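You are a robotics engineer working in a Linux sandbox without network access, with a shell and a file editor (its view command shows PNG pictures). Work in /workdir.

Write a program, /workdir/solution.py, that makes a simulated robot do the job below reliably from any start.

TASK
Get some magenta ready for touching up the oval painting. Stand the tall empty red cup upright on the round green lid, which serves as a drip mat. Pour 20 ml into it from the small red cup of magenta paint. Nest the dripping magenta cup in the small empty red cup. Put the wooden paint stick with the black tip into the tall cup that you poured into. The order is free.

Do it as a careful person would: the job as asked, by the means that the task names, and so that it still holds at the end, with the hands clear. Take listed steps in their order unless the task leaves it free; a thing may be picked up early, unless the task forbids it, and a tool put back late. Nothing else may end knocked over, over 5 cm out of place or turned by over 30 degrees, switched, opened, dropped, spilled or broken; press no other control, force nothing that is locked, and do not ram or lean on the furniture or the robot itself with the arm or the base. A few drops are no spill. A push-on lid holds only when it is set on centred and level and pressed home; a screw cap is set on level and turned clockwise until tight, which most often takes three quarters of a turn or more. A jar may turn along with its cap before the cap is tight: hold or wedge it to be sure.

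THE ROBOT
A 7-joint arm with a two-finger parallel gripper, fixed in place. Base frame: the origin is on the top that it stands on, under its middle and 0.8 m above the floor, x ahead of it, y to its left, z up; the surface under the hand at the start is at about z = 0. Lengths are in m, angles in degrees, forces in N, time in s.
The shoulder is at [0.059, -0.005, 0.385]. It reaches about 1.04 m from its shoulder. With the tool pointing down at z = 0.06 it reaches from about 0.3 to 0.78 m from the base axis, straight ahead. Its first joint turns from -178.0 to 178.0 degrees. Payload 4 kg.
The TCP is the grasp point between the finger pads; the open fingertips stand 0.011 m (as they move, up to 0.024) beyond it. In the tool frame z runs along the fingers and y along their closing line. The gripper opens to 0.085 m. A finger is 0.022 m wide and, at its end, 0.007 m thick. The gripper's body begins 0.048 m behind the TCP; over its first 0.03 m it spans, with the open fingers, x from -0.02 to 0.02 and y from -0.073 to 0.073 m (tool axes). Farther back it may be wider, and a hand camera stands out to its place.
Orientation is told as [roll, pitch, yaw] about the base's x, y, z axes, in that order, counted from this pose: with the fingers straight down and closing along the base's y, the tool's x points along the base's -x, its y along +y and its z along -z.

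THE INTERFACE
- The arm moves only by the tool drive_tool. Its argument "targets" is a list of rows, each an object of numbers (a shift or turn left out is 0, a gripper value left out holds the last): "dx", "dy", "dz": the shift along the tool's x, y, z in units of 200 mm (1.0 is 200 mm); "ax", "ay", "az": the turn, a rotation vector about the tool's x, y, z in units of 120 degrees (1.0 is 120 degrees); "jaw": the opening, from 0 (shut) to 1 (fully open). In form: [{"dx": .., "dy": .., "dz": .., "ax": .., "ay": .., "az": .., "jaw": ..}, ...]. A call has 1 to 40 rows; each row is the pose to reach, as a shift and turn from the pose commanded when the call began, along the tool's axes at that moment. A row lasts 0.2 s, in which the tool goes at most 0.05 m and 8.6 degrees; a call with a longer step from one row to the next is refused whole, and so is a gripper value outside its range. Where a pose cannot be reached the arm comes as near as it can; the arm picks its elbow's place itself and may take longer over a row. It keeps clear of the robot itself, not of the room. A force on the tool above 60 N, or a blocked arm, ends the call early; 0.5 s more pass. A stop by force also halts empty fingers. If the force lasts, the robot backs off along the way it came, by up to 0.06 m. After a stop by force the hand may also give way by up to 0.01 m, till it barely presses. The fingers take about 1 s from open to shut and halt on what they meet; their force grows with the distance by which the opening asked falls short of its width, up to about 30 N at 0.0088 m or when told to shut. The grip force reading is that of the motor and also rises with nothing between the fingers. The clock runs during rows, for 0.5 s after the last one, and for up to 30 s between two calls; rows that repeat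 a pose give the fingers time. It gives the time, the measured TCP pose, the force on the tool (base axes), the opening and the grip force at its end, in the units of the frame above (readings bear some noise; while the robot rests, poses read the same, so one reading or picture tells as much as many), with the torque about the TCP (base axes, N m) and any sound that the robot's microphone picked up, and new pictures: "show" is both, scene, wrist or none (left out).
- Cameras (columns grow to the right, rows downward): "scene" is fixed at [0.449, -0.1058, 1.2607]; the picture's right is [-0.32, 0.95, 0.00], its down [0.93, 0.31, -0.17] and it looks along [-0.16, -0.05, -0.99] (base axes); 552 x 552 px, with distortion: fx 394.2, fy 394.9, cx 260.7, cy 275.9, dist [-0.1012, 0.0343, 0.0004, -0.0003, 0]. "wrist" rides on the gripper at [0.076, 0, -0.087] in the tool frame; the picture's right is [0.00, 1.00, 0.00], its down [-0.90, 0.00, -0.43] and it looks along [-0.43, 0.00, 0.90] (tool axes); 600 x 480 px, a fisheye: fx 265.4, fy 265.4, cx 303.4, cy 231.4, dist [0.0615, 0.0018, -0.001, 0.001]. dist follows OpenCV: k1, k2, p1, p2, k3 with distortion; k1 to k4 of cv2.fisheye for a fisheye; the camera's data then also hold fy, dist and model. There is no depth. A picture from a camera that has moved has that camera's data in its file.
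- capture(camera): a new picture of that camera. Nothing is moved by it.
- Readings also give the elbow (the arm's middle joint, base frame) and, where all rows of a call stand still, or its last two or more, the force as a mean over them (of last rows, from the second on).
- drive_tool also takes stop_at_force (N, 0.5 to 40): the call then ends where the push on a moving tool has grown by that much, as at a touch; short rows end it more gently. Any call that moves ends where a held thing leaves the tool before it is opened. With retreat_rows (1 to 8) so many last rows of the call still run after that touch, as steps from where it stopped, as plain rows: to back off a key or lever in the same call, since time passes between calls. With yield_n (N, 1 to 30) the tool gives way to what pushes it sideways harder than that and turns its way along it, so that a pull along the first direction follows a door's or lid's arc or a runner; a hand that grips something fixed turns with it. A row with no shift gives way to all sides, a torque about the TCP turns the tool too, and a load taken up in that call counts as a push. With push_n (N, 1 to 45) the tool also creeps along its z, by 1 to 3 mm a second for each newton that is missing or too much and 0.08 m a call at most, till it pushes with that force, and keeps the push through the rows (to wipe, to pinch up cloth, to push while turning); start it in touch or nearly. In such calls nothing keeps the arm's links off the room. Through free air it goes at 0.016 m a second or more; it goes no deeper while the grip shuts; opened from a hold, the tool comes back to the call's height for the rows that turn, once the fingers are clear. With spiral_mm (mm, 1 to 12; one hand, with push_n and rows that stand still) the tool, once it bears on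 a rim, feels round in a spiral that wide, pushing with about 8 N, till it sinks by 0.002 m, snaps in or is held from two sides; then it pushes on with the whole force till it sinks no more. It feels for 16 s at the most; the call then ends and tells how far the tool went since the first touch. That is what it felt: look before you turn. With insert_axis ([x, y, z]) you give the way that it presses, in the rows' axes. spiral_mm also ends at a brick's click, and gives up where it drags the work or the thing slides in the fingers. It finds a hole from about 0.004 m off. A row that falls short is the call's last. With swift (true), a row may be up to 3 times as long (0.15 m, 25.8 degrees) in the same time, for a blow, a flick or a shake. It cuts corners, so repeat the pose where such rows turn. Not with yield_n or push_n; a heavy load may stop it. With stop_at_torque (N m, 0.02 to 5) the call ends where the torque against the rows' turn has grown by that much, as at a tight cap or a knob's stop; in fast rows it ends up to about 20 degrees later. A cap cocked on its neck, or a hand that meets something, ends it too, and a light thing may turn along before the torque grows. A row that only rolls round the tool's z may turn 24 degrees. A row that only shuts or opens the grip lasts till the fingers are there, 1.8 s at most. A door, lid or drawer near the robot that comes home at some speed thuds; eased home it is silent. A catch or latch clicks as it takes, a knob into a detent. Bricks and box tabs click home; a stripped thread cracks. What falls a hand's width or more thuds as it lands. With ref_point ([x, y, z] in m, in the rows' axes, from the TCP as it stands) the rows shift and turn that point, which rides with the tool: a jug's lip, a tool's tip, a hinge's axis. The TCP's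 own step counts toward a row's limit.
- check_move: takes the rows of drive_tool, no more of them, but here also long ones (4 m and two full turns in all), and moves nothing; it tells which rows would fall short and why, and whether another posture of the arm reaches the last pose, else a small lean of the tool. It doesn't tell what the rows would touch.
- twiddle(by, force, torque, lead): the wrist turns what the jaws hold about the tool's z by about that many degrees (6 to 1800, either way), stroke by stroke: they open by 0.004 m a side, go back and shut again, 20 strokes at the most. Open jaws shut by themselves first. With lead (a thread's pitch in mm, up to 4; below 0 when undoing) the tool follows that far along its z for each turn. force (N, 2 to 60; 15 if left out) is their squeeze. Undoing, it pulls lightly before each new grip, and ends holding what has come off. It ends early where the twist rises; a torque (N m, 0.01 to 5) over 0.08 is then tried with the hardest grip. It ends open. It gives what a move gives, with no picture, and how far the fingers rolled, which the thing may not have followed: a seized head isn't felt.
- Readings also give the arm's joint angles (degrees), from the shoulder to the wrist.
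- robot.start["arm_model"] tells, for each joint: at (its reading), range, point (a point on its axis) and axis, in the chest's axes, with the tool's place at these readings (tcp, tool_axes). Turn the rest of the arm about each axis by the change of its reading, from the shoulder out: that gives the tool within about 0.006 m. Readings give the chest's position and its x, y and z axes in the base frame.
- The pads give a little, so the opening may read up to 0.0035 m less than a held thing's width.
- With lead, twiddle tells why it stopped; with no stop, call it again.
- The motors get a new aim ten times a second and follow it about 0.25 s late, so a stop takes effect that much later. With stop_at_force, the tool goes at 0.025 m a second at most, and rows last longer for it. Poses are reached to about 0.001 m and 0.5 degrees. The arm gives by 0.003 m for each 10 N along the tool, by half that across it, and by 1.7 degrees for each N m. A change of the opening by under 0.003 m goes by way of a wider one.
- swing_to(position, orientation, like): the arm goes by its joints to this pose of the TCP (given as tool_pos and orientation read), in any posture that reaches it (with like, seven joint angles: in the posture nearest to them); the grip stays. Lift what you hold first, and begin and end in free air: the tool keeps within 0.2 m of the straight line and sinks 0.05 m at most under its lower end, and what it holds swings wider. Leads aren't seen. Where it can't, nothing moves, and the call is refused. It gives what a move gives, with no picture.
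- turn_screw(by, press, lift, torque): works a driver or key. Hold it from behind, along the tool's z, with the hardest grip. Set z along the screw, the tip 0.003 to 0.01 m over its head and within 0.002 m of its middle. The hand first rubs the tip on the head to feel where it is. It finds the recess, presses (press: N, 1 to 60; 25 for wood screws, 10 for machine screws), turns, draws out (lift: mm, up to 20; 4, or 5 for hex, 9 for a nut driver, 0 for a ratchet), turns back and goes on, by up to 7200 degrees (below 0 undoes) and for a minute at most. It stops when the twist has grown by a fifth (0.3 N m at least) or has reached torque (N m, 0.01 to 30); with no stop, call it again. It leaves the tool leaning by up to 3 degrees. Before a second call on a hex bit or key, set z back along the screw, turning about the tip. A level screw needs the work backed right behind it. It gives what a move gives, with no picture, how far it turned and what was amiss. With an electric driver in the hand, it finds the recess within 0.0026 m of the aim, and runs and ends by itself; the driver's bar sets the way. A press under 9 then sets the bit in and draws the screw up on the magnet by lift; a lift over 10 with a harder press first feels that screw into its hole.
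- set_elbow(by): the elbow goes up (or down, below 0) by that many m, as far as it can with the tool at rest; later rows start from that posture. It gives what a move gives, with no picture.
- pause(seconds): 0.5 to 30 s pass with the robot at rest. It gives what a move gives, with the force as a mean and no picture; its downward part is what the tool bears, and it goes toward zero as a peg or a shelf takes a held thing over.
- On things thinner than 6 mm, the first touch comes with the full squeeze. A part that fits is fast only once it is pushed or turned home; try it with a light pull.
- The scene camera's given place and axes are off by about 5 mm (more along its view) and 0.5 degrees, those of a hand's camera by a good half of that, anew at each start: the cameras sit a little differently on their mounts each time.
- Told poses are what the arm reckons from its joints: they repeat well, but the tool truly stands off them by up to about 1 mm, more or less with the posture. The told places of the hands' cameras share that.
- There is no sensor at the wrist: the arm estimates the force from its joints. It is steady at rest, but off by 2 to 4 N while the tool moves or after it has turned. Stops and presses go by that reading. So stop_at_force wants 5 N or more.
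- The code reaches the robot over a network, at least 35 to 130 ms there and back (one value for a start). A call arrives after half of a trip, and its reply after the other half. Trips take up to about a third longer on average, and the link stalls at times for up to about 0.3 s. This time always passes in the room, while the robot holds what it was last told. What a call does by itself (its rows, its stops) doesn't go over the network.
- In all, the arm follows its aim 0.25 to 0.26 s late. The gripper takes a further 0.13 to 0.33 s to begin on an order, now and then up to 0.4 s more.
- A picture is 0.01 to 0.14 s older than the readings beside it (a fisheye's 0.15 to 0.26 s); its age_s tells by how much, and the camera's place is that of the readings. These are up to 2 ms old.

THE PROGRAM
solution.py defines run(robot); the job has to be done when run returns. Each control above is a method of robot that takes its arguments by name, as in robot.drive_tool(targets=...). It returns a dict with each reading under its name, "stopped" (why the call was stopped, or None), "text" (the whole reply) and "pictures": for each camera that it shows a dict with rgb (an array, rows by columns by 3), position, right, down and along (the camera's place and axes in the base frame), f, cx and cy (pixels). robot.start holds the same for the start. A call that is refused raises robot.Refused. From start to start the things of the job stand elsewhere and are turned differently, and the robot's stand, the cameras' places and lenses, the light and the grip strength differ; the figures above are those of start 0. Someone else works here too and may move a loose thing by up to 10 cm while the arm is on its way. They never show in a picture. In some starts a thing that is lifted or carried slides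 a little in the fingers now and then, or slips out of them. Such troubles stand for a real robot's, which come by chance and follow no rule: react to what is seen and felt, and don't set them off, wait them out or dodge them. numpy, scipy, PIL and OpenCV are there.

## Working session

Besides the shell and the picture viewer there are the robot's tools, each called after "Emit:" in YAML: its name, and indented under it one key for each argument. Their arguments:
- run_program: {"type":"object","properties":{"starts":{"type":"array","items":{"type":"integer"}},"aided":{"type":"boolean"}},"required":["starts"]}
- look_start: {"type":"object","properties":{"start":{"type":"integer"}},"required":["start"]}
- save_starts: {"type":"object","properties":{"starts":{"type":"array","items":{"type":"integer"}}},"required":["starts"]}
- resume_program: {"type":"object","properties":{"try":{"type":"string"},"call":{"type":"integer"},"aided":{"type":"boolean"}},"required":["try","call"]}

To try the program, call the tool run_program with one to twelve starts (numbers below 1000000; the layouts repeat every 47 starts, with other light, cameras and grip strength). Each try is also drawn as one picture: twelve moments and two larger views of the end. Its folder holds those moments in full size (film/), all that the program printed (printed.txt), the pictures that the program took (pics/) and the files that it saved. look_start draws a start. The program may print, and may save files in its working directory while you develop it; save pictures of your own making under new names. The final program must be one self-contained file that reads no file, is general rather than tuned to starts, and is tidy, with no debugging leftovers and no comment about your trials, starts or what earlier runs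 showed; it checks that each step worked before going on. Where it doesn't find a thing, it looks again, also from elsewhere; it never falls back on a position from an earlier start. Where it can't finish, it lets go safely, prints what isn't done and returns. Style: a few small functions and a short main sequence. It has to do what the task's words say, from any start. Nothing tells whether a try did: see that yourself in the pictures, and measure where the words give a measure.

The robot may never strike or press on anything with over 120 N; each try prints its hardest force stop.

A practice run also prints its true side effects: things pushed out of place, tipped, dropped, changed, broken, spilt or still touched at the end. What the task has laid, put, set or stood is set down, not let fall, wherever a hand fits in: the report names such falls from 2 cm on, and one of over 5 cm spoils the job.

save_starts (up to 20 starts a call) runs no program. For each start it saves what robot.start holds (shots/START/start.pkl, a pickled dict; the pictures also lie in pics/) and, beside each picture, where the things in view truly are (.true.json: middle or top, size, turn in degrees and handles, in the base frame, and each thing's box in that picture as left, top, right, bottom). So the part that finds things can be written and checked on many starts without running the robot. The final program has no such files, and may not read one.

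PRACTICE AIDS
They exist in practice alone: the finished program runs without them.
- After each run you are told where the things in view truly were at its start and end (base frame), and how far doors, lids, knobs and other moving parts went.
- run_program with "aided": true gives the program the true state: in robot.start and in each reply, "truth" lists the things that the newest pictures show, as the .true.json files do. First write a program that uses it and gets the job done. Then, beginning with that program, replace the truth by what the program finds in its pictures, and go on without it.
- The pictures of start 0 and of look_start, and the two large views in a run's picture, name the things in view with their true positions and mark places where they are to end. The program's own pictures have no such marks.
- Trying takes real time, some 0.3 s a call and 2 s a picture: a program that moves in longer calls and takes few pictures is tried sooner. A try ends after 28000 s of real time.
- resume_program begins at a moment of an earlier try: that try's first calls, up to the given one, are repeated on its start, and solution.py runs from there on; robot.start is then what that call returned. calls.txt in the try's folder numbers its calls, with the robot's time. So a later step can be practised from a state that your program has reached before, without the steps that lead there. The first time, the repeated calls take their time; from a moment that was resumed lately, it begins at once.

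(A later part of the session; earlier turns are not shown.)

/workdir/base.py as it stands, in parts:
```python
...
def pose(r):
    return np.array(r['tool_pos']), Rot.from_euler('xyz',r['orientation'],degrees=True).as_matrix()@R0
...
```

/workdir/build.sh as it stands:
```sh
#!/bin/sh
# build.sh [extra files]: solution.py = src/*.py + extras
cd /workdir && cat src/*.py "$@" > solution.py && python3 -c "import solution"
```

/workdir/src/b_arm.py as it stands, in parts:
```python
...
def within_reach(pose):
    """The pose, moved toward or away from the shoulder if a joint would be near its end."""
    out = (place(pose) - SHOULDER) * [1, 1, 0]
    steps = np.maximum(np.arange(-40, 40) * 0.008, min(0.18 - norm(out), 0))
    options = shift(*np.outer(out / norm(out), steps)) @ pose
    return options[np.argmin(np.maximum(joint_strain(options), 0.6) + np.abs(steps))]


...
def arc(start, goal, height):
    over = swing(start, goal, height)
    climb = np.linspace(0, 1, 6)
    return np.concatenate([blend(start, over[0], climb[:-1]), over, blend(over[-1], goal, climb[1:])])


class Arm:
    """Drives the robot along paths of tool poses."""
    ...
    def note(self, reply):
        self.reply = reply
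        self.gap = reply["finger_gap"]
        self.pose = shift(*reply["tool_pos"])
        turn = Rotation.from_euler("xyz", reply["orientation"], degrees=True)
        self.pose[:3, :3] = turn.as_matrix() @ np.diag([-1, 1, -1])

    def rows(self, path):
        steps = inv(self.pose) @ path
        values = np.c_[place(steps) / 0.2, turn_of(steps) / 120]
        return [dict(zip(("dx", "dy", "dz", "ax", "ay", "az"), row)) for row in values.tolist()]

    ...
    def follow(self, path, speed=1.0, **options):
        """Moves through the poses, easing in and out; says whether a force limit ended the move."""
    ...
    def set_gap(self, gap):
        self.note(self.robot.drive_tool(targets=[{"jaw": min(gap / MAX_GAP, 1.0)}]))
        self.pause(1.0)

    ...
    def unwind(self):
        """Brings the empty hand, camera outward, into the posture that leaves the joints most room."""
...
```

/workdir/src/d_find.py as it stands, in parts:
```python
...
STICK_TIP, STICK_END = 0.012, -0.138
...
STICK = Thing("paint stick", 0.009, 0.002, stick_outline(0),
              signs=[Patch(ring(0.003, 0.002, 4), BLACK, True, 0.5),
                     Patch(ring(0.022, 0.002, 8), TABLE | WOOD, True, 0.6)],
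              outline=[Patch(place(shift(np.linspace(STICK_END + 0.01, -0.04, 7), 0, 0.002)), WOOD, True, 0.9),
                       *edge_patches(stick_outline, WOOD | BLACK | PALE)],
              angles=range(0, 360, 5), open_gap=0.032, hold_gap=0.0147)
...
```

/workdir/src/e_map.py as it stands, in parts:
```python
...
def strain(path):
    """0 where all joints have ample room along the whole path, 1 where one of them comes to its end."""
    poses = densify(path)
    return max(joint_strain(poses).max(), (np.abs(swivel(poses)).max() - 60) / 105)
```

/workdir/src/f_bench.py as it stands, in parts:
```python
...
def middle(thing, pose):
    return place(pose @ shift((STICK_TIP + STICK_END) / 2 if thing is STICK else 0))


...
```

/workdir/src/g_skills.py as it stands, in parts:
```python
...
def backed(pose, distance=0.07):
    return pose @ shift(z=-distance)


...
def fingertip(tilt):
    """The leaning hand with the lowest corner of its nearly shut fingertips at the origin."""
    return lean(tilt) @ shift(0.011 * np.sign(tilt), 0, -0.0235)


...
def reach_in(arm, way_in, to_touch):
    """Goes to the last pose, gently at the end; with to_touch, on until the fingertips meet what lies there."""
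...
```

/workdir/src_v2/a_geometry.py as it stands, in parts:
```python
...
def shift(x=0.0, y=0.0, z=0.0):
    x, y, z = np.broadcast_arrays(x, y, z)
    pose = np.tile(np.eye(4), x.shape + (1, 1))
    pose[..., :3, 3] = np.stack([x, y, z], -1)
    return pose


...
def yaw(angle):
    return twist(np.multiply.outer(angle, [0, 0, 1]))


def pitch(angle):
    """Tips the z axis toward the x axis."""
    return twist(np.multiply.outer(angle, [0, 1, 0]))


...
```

Emit:
run_program:
  starts: [38,83,32,9,385,197,103,88,61,60,68,8]
  aided: true

```text
start 38: the program ran to its end; ended at 336 s after 172 calls; force stops 0; side effects: none; picture: runs/042_start38/film.png
truly, at the start (base frame, m): mixing cup middle [0.977, -0.306, 0.043], turned 34.0 degrees; tub lid middle [0.25, -0.218, 0.005], turned -12.0 degrees; cup of magenta paint middle [0.547, -0.136, 0.024], turned 37.0 degrees; spare paint cup middle [0.441, -0.143, 0.024], turned 45.0 degrees; paint stick middle [0.342, -0.372, 0.001], turned 23.0 degrees; cup of black paint middle [0.552, -0.29, 0.043], turned -45.0 degrees; oval painting middle [0.347, 0.039, 0.063], turned -60.0 degrees; cup of purple paint middle [0.619, -0.201, 0.024], turned -114.0 degrees
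truly, at the end (base frame, m): mixing cup middle [0.977, -0.306, 0.043], turned 34.0 degrees; tub lid middle [0.25, -0.218, 0.005], turned -12.0 degrees; cup of magenta paint middle [0.547, -0.136, 0.024], turned 37.0 degrees; spare paint cup middle [0.441, -0.143, 0.024], turned 45.0 degrees; paint stick middle [0.34, -0.374, 0.001], turned 22.0 degrees; cup of black paint middle [0.552, -0.29, 0.043], turned -45.0 degrees; cup of purple paint middle [0.619, -0.201, 0.024], turned -114.0 degrees; kitchen scale tare button middle [0.692, -0.474, 0.019], slid to -0.0 (shut 0.0, open 0.002); kitchen scale middle [0.714, -0.374, 0.009], turned -45.0 degrees; yoghurt pot middle [0.422, -0.011, 0.03], turned 95.0 degrees; cup of yellow paint middle [0.679, -0.134, 0.024], turned -115.0 degrees
truly, parts that move: kitchen scale tare button slides from 0 (shut) to 2 (open) mm: -0 at the start, -0 to -0 on the way, -0 at the end; dial turns from 0 (shut) to 355 (open) degrees: 0 at the start, 0 to 0 on the way, 0 at the end

start 83: the program ran to its end; ended at 360 s after 180 calls; force stops 0; side effects: none; picture: runs/042_start83/film.png
truly, at the start (base frame, m): mixing cup middle [-0.003, -0.445, 0.043], turned -55.0 degrees; tub lid middle [0.689, -0.041, 0.005], turned 114.0 degrees; cup of magenta paint middle [0.507, -0.163, 0.024], turned 134.0 degrees; spare paint cup middle [0.379, -0.209, 0.024], turned -96.0 degrees; paint stick middle [0.419, -0.014, 0.001], turned -18.0 degrees; cup of purple paint middle [0.32, -0.295, 0.024], turned 111.0 degrees; cup of yellow paint middle [0.325, -0.385, 0.024], turned 110.0 degrees; cup of black paint middle [0.305, -0.185, 0.043], turned 180.0 degrees; yoghurt pot middle [0.583, -0.473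, 0.03], turned -37.0 degrees; oval painting middle [0.682, -0.273, 0.063], turned 165.0 degrees; sponge middle [0.31, -0.524, 0.016]
truly, at the end (base frame, m): mixing cup middle [-0.003, -0.445, 0.043], turned -55.0 degrees; tub lid middle [0.689, -0.041, 0.005], turned 114.0 degrees; cup of magenta paint middle [0.507, -0.163, 0.024], turned 134.0 degrees; spare paint cup middle [0.379, -0.209, 0.024], turned -96.0 degrees; paint stick middle [0.421, -0.016, 0.001], turned -18.0 degrees; cup of black paint middle [0.305, -0.185, 0.043], turned 180.0 degrees; cup of purple paint middle [0.32, -0.295, 0.024], turned 111.0 degrees; yoghurt pot middle [0.672, -0.208, 0.03], turned 80.0 degrees; yoghurt pot middle [0.593, -0.29, 0.03], turned -40.0 degrees; kitchen scale middle [0.13, -0.24, 0.009], turned 180.0 degrees; oval painting middle [0.682, -0.273, 0.063], turned 165.0 degrees; kitchen scale tare button middle [0.075, -0.154, 0.019], slid to -0.0 (shut 0.0, open 0.002); cup of yellow paint middle [0.325, -0.385, 0.024], turned 110.0 degrees
truly, parts that move: kitchen scale tare button slides from 0 (shut) to 2 (open) mm: -0 at the start, -0 to -0 on the way, -0 at the end

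start 32: the program ran to its end; ended at 352 s after 183 calls; force stops 0; side effects: none; picture: runs/042_start32/film.png
truly, at the start (base frame, m): mixing cup middle [0.146, -0.536, 0.043], turned -161.0 degrees; tub lid middle [0.762, 0.012, 0.005], turned -2.0 degrees; cup of magenta paint middle [0.419, -0.329, 0.024], turned 118.0 degrees; spare paint cup middle [0.264, -0.096, 0.024], turned -2.0 degrees; paint stick middle [0.492, 0.106, 0.001], turned 116.0 degrees; cup of black paint middle [0.305, -0.185, 0.043], turned 180.0 degrees; oval painting middle [0.682, -0.273, 0.063], turned 165.0 degrees; cup of purple paint middle [0.32, -0.295, 0.024], turned 111.0 degrees
truly, at the end (base frame, m): mixing cup middle [0.146, -0.536, 0.043], turned -161.0 degrees; tub lid middle [0.762, 0.012, 0.005], turned -2.0 degrees; cup of magenta paint middle [0.419, -0.329, 0.024], turned 118.0 degrees; spare paint cup middle [0.264, -0.096, 0.024], turned -2.0 degrees; paint stick middle [0.494, 0.109, 0.001], turned 117.0 degrees; yoghurt pot middle [0.672, -0.208, 0.03], turned 80.0 degrees; cup of black paint middle [0.305, -0.185, 0.043], turned 180.0 degrees; yoghurt pot middle [0.593, -0.29, 0.03], turned -40.0 degrees; oval painting middle [0.682, -0.273, 0.063], turned 165.0 degrees

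start 9: the program ran to its end; ended at 302 s after 164 calls; force stops 0; side effects: none; picture: runs/042_start9/film.png
truly, at the start (base frame, m): mixing cup middle [0.12, -0.488, 0.043], turned -16.0 degrees; tub lid middle [0.734, 0.009, 0.005], turned -146.0 degrees; cup of magenta paint middle [0.446, -0.406, 0.024], turned -32.0 degrees; spare paint cup middle [0.444, -0.225, 0.024], turned 49.0 degrees; paint stick middle [0.563, -0.004, 0.001], turned 142.0 degrees; oval painting middle [0.682, -0.273, 0.063], turned 165.0 degrees; cup of black paint middle [0.305, -0.185, 0.043], turned 180.0 degrees; cup of purple paint middle [0.32, -0.295, 0.024], turned 111.0 degrees; cup of yellow paint middle [0.325, -0.385, 0.024], turned 110.0 degrees; yoghurt pot middle [0.583, -0.473, 0.03], turned -37.0 degrees
truly, at the end (base frame, m): mixing cup middle [0.12, -0.488, 0.043], turned -16.0 degrees; tub lid middle [0.734, 0.009, 0.005], turned -146.0 degrees; cup of magenta paint middle [0.446, -0.406, 0.024], turned -32.0 degrees; spare paint cup middle [0.444, -0.225, 0.024], turned 49.0 degrees; paint stick middle [0.563, -0.004, 0.001], turned 143.0 degrees; yoghurt pot middle [0.672, -0.208, 0.03], turned 80.0 degrees; oval painting middle [0.682, -0.273, 0.063], turned 165.0 degrees; yoghurt pot middle [0.593, -0.29, 0.03], turned -40.0 degrees; cup of black paint middle [0.305, -0.185, 0.043], turned 180.0 degrees; yoghurt pot middle [0.784, -0.306, 0.03], turned -160.0 degrees; cup of purple paint middle [0.32, -0.295, 0.024], turned 111.0 degrees

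start 385: the program ran to its end; ended at 305 s after 165 calls; force stops 0; side effects: none; picture: runs/042_start385/film.png
truly, at the start (base frame, m): mixing cup middle [0.12, -0.488, 0.043], turned -16.0 degrees; tub lid middle [0.734, 0.009, 0.005], turned -146.0 degrees; cup of magenta paint middle [0.446, -0.406, 0.024], turned -32.0 degrees; spare paint cup middle [0.444, -0.225, 0.024], turned 49.0 degrees; paint stick middle [0.563, -0.004, 0.001], turned 142.0 degrees; cup of yellow paint middle [0.325, -0.385, 0.024], turned 110.0 degrees; cup of purple paint middle [0.32, -0.295, 0.024], turned 111.0 degrees; cup of black paint middle [0.305, -0.185, 0.043], turned -180.0 degrees; yoghurt pot middle [0.583, -0.472, 0.03], turned -37.0 degrees; sponge middle [0.311, -0.524, 0.016]; oval painting middle [0.682, -0.272, 0.063], turned 165.0 degrees; stick pot middle [0.31, -0.65, 0.049], turned 180.0 degrees
truly, at the end (base frame, m): mixing cup middle [0.12, -0.488, 0.043], turned -16.0 degrees; tub lid middle [0.734, 0.009, 0.005], turned -146.0 degrees; cup of magenta paint middle [0.446, -0.406, 0.024], turned -32.0 degrees; spare paint cup middle [0.444, -0.225, 0.024], turned 49.0 degrees; paint stick middle [0.566, -0.007, 0.001], turned 142.0 degrees; yoghurt pot middle [0.673, -0.207, 0.03], turned 80.0 degrees; oval painting middle [0.682, -0.272, 0.063], turned 165.0 degrees; yoghurt pot middle [0.593, -0.29, 0.03], turned -40.0 degrees; cup of black paint middle [0.305, -0.185, 0.043], turned -180.0 degrees; yoghurt pot middle [0.784, -0.306, 0.03], turned -160.0 degrees; cup of purple paint middle [0.32, -0.295, 0.024], turned 111.0 degrees

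start 197: the program ran to its end; ended at 308 s after 166 calls; force stops 0; side effects: none; picture: runs/042_start197/film.png
truly, at the start (base frame, m): mixing cup middle [0.12, -0.488, 0.043], turned -16.0 degrees; tub lid middle [0.734, 0.009, 0.005], turned -146.0 degrees; cup of magenta paint middle [0.446, -0.406, 0.024], turned -32.0 degrees; spare paint cup middle [0.444, -0.225, 0.024], turned 49.0 degrees; paint stick middle [0.563, -0.004, 0.001], turned 142.0 degrees; yoghurt pot middle [0.672, -0.208, 0.03], turned 80.0 degrees; oval painting middle [0.682, -0.273, 0.063], turned 165.0 degrees; cup of black paint middle [0.305, -0.185, 0.043], turned 180.0 degrees
truly, at the end (base frame, m): mixing cup middle [0.12, -0.488, 0.043], turned -16.0 degrees; tub lid middle [0.734, 0.009, 0.005], turned -146.0 degrees; cup of magenta paint middle [0.446, -0.406, 0.024], turned -32.0 degrees; spare paint cup middle [0.444, -0.225, 0.024], turned 49.0 degrees; paint stick middle [0.565, -0.003, 0.001], turned 142.0 degrees; yoghurt pot middle [0.672, -0.208, 0.03], turned 80.0 degrees; oval painting middle [0.682, -0.273, 0.063], turned 165.0 degrees; yoghurt pot middle [0.593, -0.29, 0.03], turned -40.0 degrees; cup of black paint middle [0.305, -0.185, 0.043], turned 180.0 degrees; yoghurt pot middle [0.784, -0.306, 0.03], turned -160.0 degrees; cup of purple paint middle [0.32, -0.295, 0.024], turned 111.0 degrees

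start 103: the program ran to its end; ended at 308 s after 167 calls; force stops 0; side effects: none; picture: runs/042_start103/film.png
truly, at the start (base frame, m): mixing cup middle [0.12, -0.488, 0.043], turned -16.0 degrees; tub lid middle [0.734, 0.009, 0.005], turned -146.0 degrees; cup of magenta paint middle [0.446, -0.406, 0.024], turned -32.0 degrees; spare paint cup middle [0.444, -0.225, 0.024], turned 49.0 degrees; paint stick middle [0.563, -0.004, 0.001], turned 142.0 degrees; medium pump middle [-0.01, -0.6, 0.196], slid to -0.0 (shut 0.0, open 0.013); small spray bottle middle [-0.05, -0.33, 0.112], turned -90.0 degrees; kitchen roll middle [0.15, -0.685, 0.115], turned 180.0 degrees; medium jug middle [-0.01, -0.62, 0.082], turned 180.0 degrees; kitchen scale middle [0.13, -0.24, 0.009], turned 180.0 degrees; sponge middle [0.31, -0.524, 0.016]; cup of yellow paint middle [0.325, -0.385, 0.024], turned 110.0 degrees
truly, at the end (base frame, m): mixing cup middle [0.12, -0.488, 0.043], turned -16.0 degrees; tub lid middle [0.734, 0.009, 0.005], turned -146.0 degrees; cup of magenta paint middle [0.446, -0.406, 0.024], turned -32.0 degrees; spare paint cup middle [0.444, -0.225, 0.024], turned 49.0 degrees; paint stick middle [0.563, -0.005, 0.001], turned 142.0 degrees; yoghurt pot middle [0.672, -0.208, 0.03], turned 80.0 degrees; oval painting middle [0.682, -0.273, 0.063], turned 165.0 degrees; yoghurt pot middle [0.593, -0.29, 0.03], turned -40.0 degrees; cup of black paint middle [0.305, -0.185, 0.043], turned 180.0 degrees; yoghurt pot middle [0.784, -0.306, 0.03], turned -160.0 degrees; cup of purple paint middle [0.32, -0.295, 0.024], turned 111.0 degrees
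truly, parts that move: medium pump slides from 0 (shut) to 13 (open) mm: -0 at the start, -0 to -0 on the way, -0 at the end

start 88: the program ran to its end; ended at 18 s after 6 calls; force stops 0; side effects: none; picture: runs/042_start88/film.png
truly, at the start (base frame, m): mixing cup middle [0.864, -0.333, 0.043], turned 86.0 degrees; tub lid middle [0.084, -0.21, 0.005], turned -30.0 degrees; cup of magenta paint middle [0.648, -0.104, 0.024], turned -167.0 degrees; spare paint cup middle [0.299, -0.416, 0.024], turned -76.0 degrees; paint stick middle [0.55, -0.66, 0.001], turned 29.0 degrees; oval painting middle [0.347, -0.032, 0.063], turned -60.0 degrees; yoghurt pot middle [0.558, 0.039, 0.03], turned 98.0 degrees; yoghurt pot middle [0.526, 0.168, 0.03], turned 161.0 degrees
truly, at the end (base frame, m): mixing cup middle [0.864, -0.333, 0.043], turned 86.0 degrees; cup of magenta paint middle [0.648, -0.104, 0.024], turned -167.0 degrees; spare paint cup middle [0.299, -0.416, 0.024], turned -76.0 degrees; paint stick middle [0.55, -0.66, 0.001], turned 29.0 degrees; cup of black paint middle [0.552, -0.36, 0.043], turned -45.0 degrees; kitchen scale tare button middle [0.692, -0.545, 0.019], slid to -0.0 (shut 0.0, open 0.002); kitchen scale middle [0.714, -0.445, 0.009], turned -45.0 degrees; dial middle [0.792, -0.608, 0.048], turned to 0.0 degrees (shut 0.0, open 355.0); kitchen timer middle [0.792, -0.608, 0.017], turned -35.0 degrees; cup of purple paint middle [0.619, -0.272, 0.024], turned -114.0 degrees; small spray bottle trigger middle [0.884, -0.53, 0.18], turned to -0.0 degrees (shut 0.0, open 20.0)
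truly, parts that move: kitchen scale tare button slides from 0 (shut) to 2 (open) mm: -0 at the start, -0 to -0 on the way, -0 at the end; dial turns from 0 (shut) to 355 (open) degrees: 0 at the start, 0 to 0 on the way, 0 at the end; small spray bottle trigger turns from 0 (shut) to 20 (open) degrees: -0 at the start, -0 to -0 on the way, -0 at the end

start 61: the program ran to its end; ended at 330 s after 173 calls; force stops 0; side effects: none; picture: runs/042_start61/film.png
truly, at the start (base frame, m): mixing cup middle [0.852, -0.233, 0.043], turned 26.0 degrees; tub lid middle [0.108, -0.244, 0.005], turned 31.0 degrees; cup of magenta paint middle [0.496, -0.152, 0.024], turned 155.0 degrees; spare paint cup middle [0.474, -0.363, 0.024], turned 169.0 degrees; paint stick middle [0.409, -0.464, 0.001], turned 149.0 degrees; cup of black paint middle [0.552, -0.29, 0.043], turned -45.0 degrees; cup of purple paint middle [0.619, -0.202, 0.024], turned -114.0 degrees; cup of yellow paint middle [0.679, -0.134, 0.024], turned -115.0 degrees; kitchen scale middle [0.714, -0.375, 0.009], turned -45.0 degrees
truly, at the end (base frame, m): mixing cup middle [0.852, -0.233, 0.043], turned 26.0 degrees; tub lid middle [0.108, -0.244, 0.005], turned 31.0 degrees; cup of magenta paint middle [0.496, -0.152, 0.024], turned 155.0 degrees; spare paint cup middle [0.474, -0.363, 0.024], turned 169.0 degrees; paint stick middle [0.411, -0.465, 0.001], turned 148.0 degrees; cup of black paint middle [0.552, -0.29, 0.043], turned -45.0 degrees; kitchen scale tare button middle [0.692, -0.474, 0.019], slid to -0.0 (shut 0.0, open 0.002); kitchen scale middle [0.714, -0.375, 0.009], turned -45.0 degrees; cup of purple paint middle [0.619, -0.202, 0.024],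 turned -114.0 degrees; dial middle [0.792, -0.537, 0.048], turned to 0.0 degrees (shut 0.0, open 355.0); kitchen timer middle [0.792, -0.537, 0.017], turned -35.0 degrees; cup of yellow paint middle [0.679, -0.134, 0.024], turned -115.0 degrees
truly, parts that move: kitchen scale tare button slides from 0 (shut) to 2 (open) mm: -0 at the start, -0 to -0 on the way, -0 at the end; dial turns from 0 (shut) to 355 (open) degrees: 0 at the start, 0 to 0 on the way, 0 at the end

start 60: the program ran to its end; ended at 325 s after 173 calls; force stops 0; side effects: none; picture: runs/042_start60/film.png
truly, at the start (base frame, m): mixing cup middle [0.022, -0.495, 0.043], turned -150.0 degrees; tub lid middle [0.732, 0.076, 0.005], turned 68.0 degrees; cup of magenta paint middle [0.474, -0.273, 0.024], turned -19.0 degrees; spare paint cup middle [0.454, -0.374, 0.024], turned -82.0 degrees; paint stick middle [0.432, -0.096, 0.001], turned 88.0 degrees; cup of black paint middle [0.305, -0.185, 0.043], turned 180.0 degrees; cup of purple paint middle [0.32, -0.295, 0.024], turned 111.0 degrees; cup of yellow paint middle [0.325, -0.385, 0.024], turned 110.0 degrees; oval painting middle [0.682, -0.273, 0.063], turned 165.0 degrees
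truly, at the end (base frame, m): mixing cup middle [0.022, -0.495, 0.043], turned -150.0 degrees; tub lid middle [0.732, 0.076, 0.005], turned 68.0 degrees; cup of magenta paint middle [0.474, -0.273, 0.024], turned -19.0 degrees; spare paint cup middle [0.454, -0.374, 0.024], turned -82.0 degrees; paint stick middle [0.433, -0.096, 0.001], turned 88.0 degrees; cup of black paint middle [0.305, -0.185, 0.043], turned 180.0 degrees; yoghurt pot middle [0.672, -0.208, 0.03], turned 80.0 degrees; cup of purple paint middle [0.32, -0.295, 0.024], turned 111.0 degrees; oval painting middle [0.682, -0.273, 0.063], turned 165.0 degrees; cup of yellow paint middle [0.325, -0.385, 0.024], turned 110.0 degrees; kitchen scale middle [0.13, -0.24, 0.009], turned 180.0 degrees; yoghurt pot middle [0.583, -0.473, 0.03], turned -37.0 degrees; kitchen scale tare button middle [0.075, -0.154, 0.019], slid to -0.0 (shut 0.0, open 0.002)
truly, parts that move: kitchen scale tare button slides from 0 (shut) to 2 (open) mm: -0 at the start, -0 to -0 on the way, -0 at the end

start 68: the program ran to its end; ended at 377 s after 177 calls; force stops 0; side effects: none; picture: runs/042_start68/film.png
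truly, at the start (base frame, m): mixing cup middle [0.818, -0.219, 0.043], turned 52.0 degrees; tub lid middle [0.193, -0.199, 0.005], turned -145.0 degrees; cup of magenta paint middle [0.473, -0.135, 0.024], turned 30.0 degrees; spare paint cup middle [0.323, -0.177, 0.024], turned 4.0 degrees; paint stick middle [0.471, -0.554, 0.001], turned 73.0 degrees; cup of purple paint middle [0.583, -0.166, 0.024], turned -114.0 degrees; cup of yellow paint middle [0.644, -0.099, 0.024], turned -115.0 degrees; cup of black paint middle [0.516, -0.254, 0.043], turned -45.0 degrees; oval painting middle [0.311, 0.074, 0.063], turned -60.0 degrees; yoghurt pot middle [0.523, 0.145, 0.03], turned 98.0 degrees; sponge middle [0.752, -0.011, 0.016]
truly, at the end (base frame, m): mixing cup middle [0.818, -0.219, 0.043], turned 52.0 degrees; tub lid middle [0.193, -0.199, 0.005], turned -145.0 degrees; cup of magenta paint middle [0.473, -0.135, 0.024], turned 30.0 degrees; paint stick middle [0.471, -0.555, 0.001], turned 72.0 degrees; kitchen scale tare button middle [0.657, -0.439, 0.019], slid to -0.0 (shut 0.0, open 0.002); dial middle [0.757, -0.502, 0.048], turned to 0.0 degrees (shut 0.0, open 355.0); kitchen timer middle [0.757, -0.502, 0.017], turned -35.0 degrees; kitchen scale middle [0.679, -0.339, 0.009], turned -45.0 degrees; cup of black paint middle [0.516, -0.254, 0.043], turned -45.0 degrees; small spray bottle trigger middle [0.848, -0.424, 0.18], turned to -0.0 degrees (shut 0.0, open 20.0); small spray bottle middle [0.87, -0.403, 0.112], turned 45.0 degrees; cup of purple paint middle [0.583, -0.166, 0.024], turned -114.0 degrees
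truly, parts that move: kitchen scale tare button slides from 0 (shut) to 2 (open) mm: -0 at the start, -0 to -0 on the way, -0 at the end; dial turns from 0 (shut) to 355 (open) degrees: 0 at the start, 0 to 0 on the way, 0 at the end; small spray bottle trigger turns from 0 (shut) to 20 (open) degrees: -0 at the start, -0 to -0 on the way, -0 at the end

start 8: the program ran to its end; ended at 334 s after 173 calls; force stops 0; side effects: none; picture: runs/042_start8/film.png
truly, at the start (base frame, m): mixing cup middle [0.875, -0.219, 0.043], turned 25.0 degrees; tub lid middle [0.219, -0.301, 0.005], turned 21.0 degrees; cup of magenta paint middle [0.547, -0.054, 0.024], turned 126.0 degrees; spare paint cup middle [0.351, -0.203, 0.024], turned -169.0 degrees; paint stick middle [0.455, -0.445, 0.001], turned 45.0 degrees; oval painting middle [0.347, 0.039, 0.063], turned -60.0 degrees; yoghurt pot middle [0.558, 0.11, 0.03], turned 98.0 degrees
truly, at the end (base frame, m): mixing cup middle [0.875, -0.219, 0.043], turned 25.0 degrees; tub lid middle [0.219, -0.301, 0.005], turned 21.0 degrees; cup of magenta paint middle [0.547, -0.054, 0.024], turned 126.0 degrees; paint stick middle [0.457, -0.445, 0.001], turned 45.0 degrees; cup of black paint middle [0.552, -0.29, 0.043], turned -45.0 degrees; kitchen scale tare button middle [0.692, -0.474, 0.019], slid to -0.0 (shut 0.0, open 0.002); kitchen scale middle [0.714, -0.375, 0.009], turned -45.0 degrees; cup of purple paint middle [0.619, -0.202, 0.024], turned -114.0 degrees; dial middle [0.792, -0.537, 0.048], turned to 0.0 degrees (shut 0.0, open 355.0); kitchen timer middle [0.792, -0.537, 0.017], turned -35.0 degrees; cup of yellow paint middle [0.679, -0.134, 0.024], turned -115.0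 degrees; small spray bottle trigger middle [0.883, -0.46, 0.18], turned to -0.0 degrees (shut 0.0, open 20.0); small spray bottle middle [0.905, -0.438, 0.112], turned 45.0 degrees
truly, parts that move: kitchen scale tare button slides from 0 (shut) to 2 (open) mm: -0 at the start, -0 to -0 on the way, -0 at the end; dial turns from 0 (shut) to 355 (open) degrees: 0 at the start, 0 to 0 on the way, 0 at the end; small spray bottle trigger turns from 0 (shut) to 20 (open) degrees: -0 at the start, -0 to -0 on the way, -0 at the end
```

```bash
cd /workdir; for d in runs/042_*; do sed "s/^/$(echo $d | sed 's/.*start//') /" $d/log.txt; done | sort -k3,3n -k7,7 -k5,5 | sed 's/[][(),]//g; s/lean //; s/press //; s/gap //' | cut -c1-140
```

```text
103 0 0 0.0147 | z0 0.6 fz -0.1 3.0 g 0.0147 0.1 | t 2 0.001 0 0.001 0   
197 0 0 0.0147 | z0 0.0 fz 1.1 5.4 g 0.0152 0.9 | t 2 0.001 0 0.001 0   
38 0 0 0.0147 | z0 0.0 fz 0.1 3.1 g 0.0144 0.0 | t 2 0.001 0 0.001 0   
385 0 0 0.0147 | z0 -0.9 fz -0.1 5.0 g 0.0148 0.1 | t 2 0.001 0 0.001 0   
61 0 0 0.0147 | z0 0.2 fz -0.1 3.3 g 0.0145 0.0 | t 2 0.001 0 0.001 0   
8 0 0 0.0147 | z0 0.1 fz -0.6 3.5 g 0.0148 0.0 | t 2 0.001 0 0.001 0   
83 0 0 0.0147 | z0 -0.1 fz 1.3 5.0 g 0.0148 0.2 | t 2 0.001 0 0.001 0   
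9 0 0 0.0147 | z0 -0.3 fz -0.8 1.3 g 0.0152 0.4 | t 2 0.001 0 0.001 0   
103 0 0.002 0.0147 | z0 0.6 fz 3.9 7.0 g 0.0131 0.9 | t 2 0.001 0 0.001 0   
197 0 0.002 0.0147 | z0 -0.2 fz 5.2 9.7 g 0.0152 1.6 | t 2 0.001 0 0.001 0   
32 0 0.002 0.0147 | z0 -0.1 fz 6.3 9.4 g 0.0144 0.3 | t 2 0.001 0 0.001 0   
38 0 0.002 0.0147 | z0 0.1 fz 4.4 8.6 g 0.0144 0.4 | t 2 0.001 0 0.001 0   
385 0 0.002 0.0147 | z0 -0.9 fz 4.4 8.1 g 0.0156 2.7 | t 1 None 0.001 0 'lost' 'lost' 'lost'
60 0 0.002 0.0147 | z0 0.0 fz 5.4 7.2 g 0.0124 0.8 | t 5 0.001 0 0.001 0 14.5 0.1 14.5 0.1 14.5 0.1
83 0 0.002 0.0147 | z0 -0.1 fz 4.8 11.1 g 0.0148 1.9 | t 2 0.001 0 0.001 0   
9 0 0.002 0.0147 | z0 -0.1 fz 2.8 6.0 g 0.0132 0.1 | t 6 0.001 0 0.001 0 14.4 0.0 14.4 0.0 14.4 0.0
103 0 0 0.0162 | z0 0.6 fz 0.9 2.7 g 0.016 0.3 | t 2 0.001 0 0.001 0   
197 0 0 0.0162 | z0 -0.4 fz 0.5 3.4 g 0.0168 0.3 | t 2 0.001 0 0.001 0   
38 0 0 0.0162 | z0 0.2 fz 0.8 5.6 g 0.0141 0.1 | t 2 0.001 0 0.001 0   
385 0 0 0.0162 | z0 -0.9 fz 0.6 2.7 g 0.016 0.6 | t 2 0.001 0 0.001 0   
60 0 0 0.0162 | z0 -0.2 fz 1.6 3.1 g 0.0161 0.1 | t 2 0.001 0 0.001 0   
61 0 0 0.0162 | z0 0.1 fz 0.6 3.2 g 0.0163 0.0 | t 2 0.001 0 0.001 0   
8 0 0 0.0162 | z0 0.2 fz 1.8 3.0 g 0.016 0.1 | t 2 0.001 0 0.001 0   
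9 0 0 0.0162 | z0 -0.1 fz 0.1 3.5 g 0.0164 0.6 | t 2 0.001 0 0.001 0   
103 0 0.002 0.0162 | z0 0.6 fz 4.4 7.3 g 0.0157 1.0 | t 2 0.001 0 0.001 0   
197 0 0.002 0.0162 | z0 -0.4 fz 4.9 9.0 g 0.0168 0.6 | t 2 0.001 0 0.001 0   
32 0 0.002 0.0162 | z0 -0.4 fz 4.1 5.6 g 0.0139 1.1 | t 2 0.001 0 0.001 0   
385 0 0.002 0.0162 | z0 -0.7 fz 3.5 6.2 g 0.0152 0.1 | t 2 0.001 0 0.001 0   
60 0 0.002 0.0162 | z0 -0.1 fz 5.8 8.0 g 0.0161 0.1 | t 2 0.001 0 0.001 0   
61 0 0.002 0.0162 | z0 0.0 fz 2.6 4.3 g 0.0168 1.6 | t 2 0.001 0 0.001 0   
8 0 0.002 0.0162 | z0 -0.2 fz 2.0 3.4 g 0.0164 0.1 | t 2 0.001 0 0.001 0   
9 0 0.002 0.0162 | z0 -0.4 fz 5.8 8.6 g 0.0168 0.9 | t 2 0.001 0 0.001 0   
68 0 trouble the arm fell short of its aim
88 0 trouble the arm fell short of its aim
32 10 0 0.0147 | z0 0.0 fz -0.2 0.2 g 0.018 14.6 | t 30 0.012 0 0.011 0 18.0 14.5 18.0 14.5 18.0 14.4
38 10 0 0.0147 | z0 -0.2 fz -0.3 -0.2 g 0.0184 17.4 | t 31 0.012 0 0.012 0 18.4 16.9 18.4 17.1 18.4 17.4
60 10 0 0.0147 | z0 -0.3 fz 2.6 3.4 g 0.0179 16.3 | t 30 0.012 0 0.012 0 17.9 16.3 17.9 16.0 17.9 16.0
61 10 0 0.0147 | z0 0.0 fz 1.3 2.9 g 0.018 6.6 | t 30 0.012 0 0.012 0 18.0 6.8 18.0 6.4 18.0 6.9
68 10 0 0.0147 | z0 -0.9 fz 0.0 1.9 g 0.018 8.4 | t 30 0.012 0 0.012 0 18.0 8.3 18.0 9.0 18.0 8.1
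83 10 0 0.0147 | z0 -0.1 fz -0.2 1.2 g 0.018 12.6 | t 31 0.011 0 0.011 0 18.0 12.9 18.0 13.5 18.0 12.5
32 10 0.002 0.0147 | z0 -0.2 fz 3.8 5.0 g 0.018 14.7 | t 30 0.01 0 0.01 0 18.0 14.6 18.0 15.1 18.0 14.6
61 10 0.002 0.0147 | z0 0.3 fz 4.3 5.0 g 0.018 7.8 | t 30 0.01 0 0.01 0 18.0 8.0 18.0 7.6 18.0 8.3
68 10 0.002 0.0147 | z0 -1.1 fz 1.5 1.4 g 0.018 7.6 | t 30 0.009 0 0.009 0 18.0 7.8 18.0 8.0 18.0 7.8
8 10 0.002 0.0147 | z0 0.0 fz 5.8 5.2 g 0.018 14.9 | t 30 0.01 0 0.01 0 18.0 15.0 18.0 15.0 18.0 15.0
83 10 0.002 0.0147 | z0 -0.3 fz 5.7 9.2 g 0.0184 13.3 | t 31 0.01 0 0.009 0 18.4 13.1 18.4 12.5 18.4 12.8
32 10 0 0.0162 | z0 -0.1 fz 0.2 1.9 g 0.018 6.1 | t 30 0.012 0 0.012 0 18.0 5.9 18.0 6.1 18.0 6.5
38 10 0 0.0162 | z0 0.0 fz 0.8 3.3 g 0.0179 5.5 | t 31 0.012 0 0.012 0 17.9 4.7 17.9 4.7 17.9 4.8
60 10 0 0.0162 | z0 -0.1 fz 0.0 1.9 g 0.0179 5.5 | t 30 0.012 0 0.012 0 17.9 5.7 17.9 5.2 17.9 5.7
68 10 0 0.0162 | z0 -0.9 fz -1.8 0.0 g 0.0184 4.2 | t 30 0.012 0 0.012 0 18.4 4.0 18.4 3.8 18.4 4.4
8 10 0 0.0162 | z0 0.0 fz -0.5 0.2 g 0.018 8.4 | t 30 0.012 0 0.012 0 18.0 8.1 18.0 8.4 18.0 8.0
83 10 0 0.0162 | z0 -0.2 fz 1.4 2.5 g 0.018 6.9 | t 31 0.012 0 0.012 0 18.0 6.7 18.0 6.8 18.0 7.1
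103 10 0.002 0.0162 | z0 0.4 fz 3.3 4.8 g 0.0179 4.1 | t 31 0.01 0 0.01 0 18.2 3.8 18.2 3.8 18.2 4.1
197 10 0.002 0.0162 | z0 -0.4 fz 5.8 8.2 g 0.0184 3.9 | t 31 0.01 0 0.01 0 18.4 3.8 18.4 4.2 18.4 4.1
32 10 0.002 0.0162 | z0 -0.3 fz 3.3 3.7 g 0.018 8.1 | t 30 0.01 0 0.01 0 18.0 7.9 18.0 8.4 18.0 8.1
38 10 0.002 0.0162 | z0 -0.1 fz 4.7 5.9 g 0.0179 6.1 | t 31 0.01 0 0.01 0 17.9 6.3 17.9 6.3 17.9 5.8
385 10 0.002 0.0162 | z0 -0.7 fz 1.1 3.6 g 0.0179 4.4 | t 31 0.01 0 0.01 0 17.9 4.0 17.9 4.5 17.9 4.2
61 10 0.002 0.0162 | z0 0.2 fz 2.9 5.0 g 0.0184 4.2 | t 30 0.01 0 0.009 0 18.4 4.2 18.4 4.4 18.4 3.9
68 10 0.002 0.0162 | z0 -0.9 fz 2.9 3.7 g 0.018 5.7 | t 30 0.01 0 0.01 0 18.0 6.0 18.0 6.1 18.0 6.3
8 10 0.002 0.0162 | z0 -0.1 fz 2.7 2.8 g 0.018 6.3 | t 30 0.01 0 0.01 0 18.0 5.8 18.0 5.7 18.0 5.6
83 10 0.002 0.0162 | z0 -0.1 fz 5.5 8.8 g 0.0184 5.0 | t 31 0.01 0 0.01 0 18.4 4.7 18.4 5.4 18.4 4.9
9 10 0.002 0.0162 | z0 -0.2 fz 4.1 5.2 g 0.0184 5.5 | t 30 0.01 0 0.01 0 18.4 5.4 18.4 5.3 18.4 5.3
60 30 0 0.0147 | z0 -0.2 fz -0.6 1.3 g 0.0184 15.7 | t 30 0.012 0 0.012 0 18.4 15.2 18.4 15.2 18.4 15.0
61 30 0 0.0147 | z0 0.1 fz 0.5 1.9 g 0.0184 7.0 | t 30 0.012 1 0.012 1 18.4 6.7 18.4 6.9 18.4 6.9
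68 30 0 0.0147 | z0 -1.4 fz 0.1 1.8 g 0.0184 7.8 | t 30 0.012 1 0.012 1 18.4 7.5 18.0 7.2 18.4 7.2
83 30 0 0.0147 | z0 -0.3 fz 0.8 3.0 g 0.0184 15.5 | t 31 0.012 0 0.012 0 18.4 16.1 18.4 15.4 18.4 15.0
103 30 0.002 0.0147 | z0 0.8 fz 4.3 5.1 g 0.0182 9.0 | t 31 0.01 1 0.01 0 18.2 8.6 18.2 9.5 18.2 8.9
197 30 0.002 0.0147 | z0 0.0 fz 3.5 5.5 g 0.0184 6.8 | t 31 0.01 0 0.01 0 18.4 7.0 18.4 6.2 18.4 6.6
32 30 0.002 0.0147 | z0 -0.2 fz 1.2 5.6 g 0.0184 15.5 | t 30 0.01 0 0.01 0 18.4 15.4 18.4 15.3 18.4 15.3
38 30 0.002 0.0147 | z0 -0.2 fz 5.9 6.7 g 0.0184 15.5 | t 31 0.01 0 0.01 0 18.4 16.0 18.4 15.7 18.4 15.5
385 30 0.002 0.0147 | z0 -1.0 fz 4.5 5.5 g 0.0185 12.6 | t 31 0.01 0 0.01 0 18.5 12.4 18.5 12.3 18.5 11.9
60 30 0.002 0.0147 | z0 -0.3 fz 5.2 5.7 g 0.0184 16.8 | t 30 0.01 1 0.01 0 18.4 16.6 18.4 16.5 18.4 16.6
68 30 0.002 0.0147 | z0 -1.6 fz 3.9 3.8 g 0.0184 7.9 | t 30 0.01 0 0.01 0 18.4 8.5 18.4 8.3 18.4 8.3
9 30 0.002 0.0147 | z0 -0.1 fz 6.1 6.2 g 0.0184 14.4 | t 30 0.01 0 0.01 0 18.4 14.1 18.4 13.8 18.4 13.8
103 30 0 0.0162 | z0 0.8 fz 0.2 1.8 g 0.0182 7.8 | t 31 0.012 0 0.012 0 18.2 7.9 18.2 8.0 18.2 7.3
197 30 0 0.0162 | z0 0.0 fz -1.1 0.4 g 0.0184 3.8 | t 31 0.012 0 0.012 0 18.4 4.1 18.4 4.2 18.4 3.8
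38 30 0 0.0162 | z0 -0.2 fz -0.9 1.7 g 0.0184 9.2 | t 31 0.012 0 0.012 0 18.4 9.9 18.4 9.9 18.4 9.9
385 30 0 0.0162 | z0 -0.9 fz 1.9 3.5 g 0.0185 8.4 | t 30 0.012 0 0.012 0 18.5 8.3 18.5 7.8 18.5 8.2
60 30 0 0.0162 | z0 -0.2 fz 0.6 2.6 g 0.0184 8.8 | t 30 0.012 0 0.012 0 18.4 9.1 18.4 8.9 18.4 8.9
68 30 0 0.0162 | z0 -1.2 fz 0.0 0.0 g 0.0184 4.2 | t 30 0.012 0 0.012 0 18.4 3.5 18.4 3.5 18.4 3.3
8 30 0 0.0162 | z0 -0.1 fz -2.4 -0.2 g 0.0184 5.2 | t 30 0.012 0 0.011 0 18.4 4.4 18.4 5.1 18.4 5.4
83 30 0 0.0162 | z0 -0.2 fz 0.7 2.7 g 0.0184 9.6 | t 31 0.012 1 0.012 1 18.4 9.0 18.4 9.0 18.4 9.0
9 30 0 0.0162 | z0 -0.3 fz 1.0 2.4 g 0.0184 8.1 | t 30 0.012 1 0.012 1 18.4 6.9 18.4 7.3 18.4 8.0
103 30 0.002 0.0162 | z0 0.9 fz 3.4 4.3 g 0.0182 5.1 | t 31 0.01 0 0.01 0 18.2 5.2 18.2 5.8 18.2 5.9
197 30 0.002 0.0162 | z0 0.0 fz 3.8 5.4 g 0.0184 4.5 | t 31 0.01 0 0.01 0 18.4 3.5 18.4 4.5 18.4 4.3
32 30 0.002 0.0162 | z0 0.0 fz 5.8 6.7 g 0.0184 9.8 | t 30 0.01 1 0.01 1 18.4 9.5 18.4 10.0 18.4 9.8
385 30 0.002 0.0162 | z0 -1.0 fz 5.4 5.6 g 0.0185 4.6 | t 31 0.01 0 0.01 0 18.5 4.5 18.5 5.3 18.5 4.6
61 30 0.002 0.0162 | z0 -0.2 fz 2.2 4.3 g 0.0184 4.1 | t 30 0.01 0 0.01 0 18.4 3.4 18.4 3.3 18.4 3.1
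8 30 0.002 0.0162 | z0 0.1 fz 3.1 3.5 g 0.0184 8.0 | t 30 0.01 0 0.01 0 18.4 9.4 18.4 8.6 18.4 8.5
9 30 0.002 0.0162 | z0 -0.5 fz 4.8 5.2 g 0.0184 8.9 | t 30 0.01 0 0.01 0 18.4 8.3 18.4 8.8 18.4 8.4
9 30 trouble stopped in row 3: the held thing left the tool; the commanded pose is now the measured one
```

```bash
cd /workdir
cat > p_h.py <<'EOF'

# ---- probe: does the stick stay in the fingers while carried
def run(robot):
    arm = Arm(robot)
    out = open('log.txt', 'w')
    def truth(r):
        t = [t for t in r.get('truth') or [] if t['name'] == 'paint stick']
        return t[0] if t else None
    def spose(t): return shift(*t['centre'][:2]) @ yaw(t['yaw'] + 90) @ shift(-(STICK_TIP + STICK_END) / 2)
    t = truth(robot.start)
    arm.unwind()
    combos = [(l, p, g) for l in (10, 30) for p in (0, 0.0015) for g in (0.0147, 0.0162)]
    rng = np.random.default_rng(int(abs(t['centre'][0]) * 1e3))
    first = True
    for k in rng.permutation(8):
        tilt, press, gap = combos[k]
        try:
            S = spose(t)
            opts = [(S @ shift(-0.11) @ yaw(turn) @ fingertip(s * tilt), turn, s) for turn in (0, 180) for s in (1, -1)]
            def tour(g):
                G = inv(S) @ g
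                a = shift(z=0.075) @ g
                b = shift(z=0.05) @ S @ yaw(30) @ pitch(45) @ G
                c = shift(0, 0.05, 0.08) @ S @ yaw(-30) @ pitch(60) @ G
                return [a, b, c, a]
            goal, turn, s = min(opts, key=lambda p: strain(np.array([backed(p[0]), p[0], *tour(p[0])])))
            arm.set_gap(0.032)
            if first: arm.follow(arc(arm.pose, backed(goal), 0.3))
            else: arm.follow([backed(goal, 0.06)], 0.8)
            first = False
            reach_in(arm, [backed(goal, 0.045), goal], True)
            if press:
                arm.note(robot.drive_tool(targets=arm.rows(np.array([shift(z=-press) @ arm.pose] * 2))))
            arm.set_gap(gap)
            g0, F0 = arm.gap, arm.reply['gripper_force']
            low = arm.pose; G = inv(S) @ low
            t0 = arm.reply['t']; hist = []
            try:
                for n in range(2):
                    for j, p in enumerate(tour(goal)):
                        arm.follow([p], 0.25 if (n, j) == (0, 0) else 0.55)
                        hist.append('%.1f/%.0f' % (arm.gap * 1e3, arm.reply['gripper_force']))
                    a = truth(robot.capture(camera='wrist'))
                    if a: hist.append(str((np.round(1e3 * (np.array(a['centre']) - middle(STICK, arm.pose @ inv(G)))).astype(int).tolist(), a['tilt'])))
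                arm.follow([shift(z=0.004) @ low], 0.3)
            except Lost: hist.append('LOST')
            print('lean', tilt, 'press', press, 'gap', gap, turn, s, '| g', g0, F0, '| t %.0f' % (arm.reply['t'] - t0), *hist, file=out, flush=True)
            arm.set_gap(0.032)
            arm.follow([backed(arm.pose, 0.05)], 0.5)
            if hist[-1] == 'LOST':
                first = True
                arm.follow([within_reach(shift(z=0.3 - arm.pose[2, 3]) @ arm.pose)])
                t = truth(robot.capture(camera='wrist')) or truth(robot.capture(camera='scene'))
                if not t or t['centre'][2] > 0.003: return
            else: t = truth(robot.capture(camera='wrist')) or t
        except Trouble as e:
            print('lean', tilt, 'trouble', e, file=out, flush=True)
            try: arm.follow([shift(z=0.06) @ arm.pose], 0.5)
            except Trouble: return
EOF
./build.sh p_h.py
```

```text
(no output)
```

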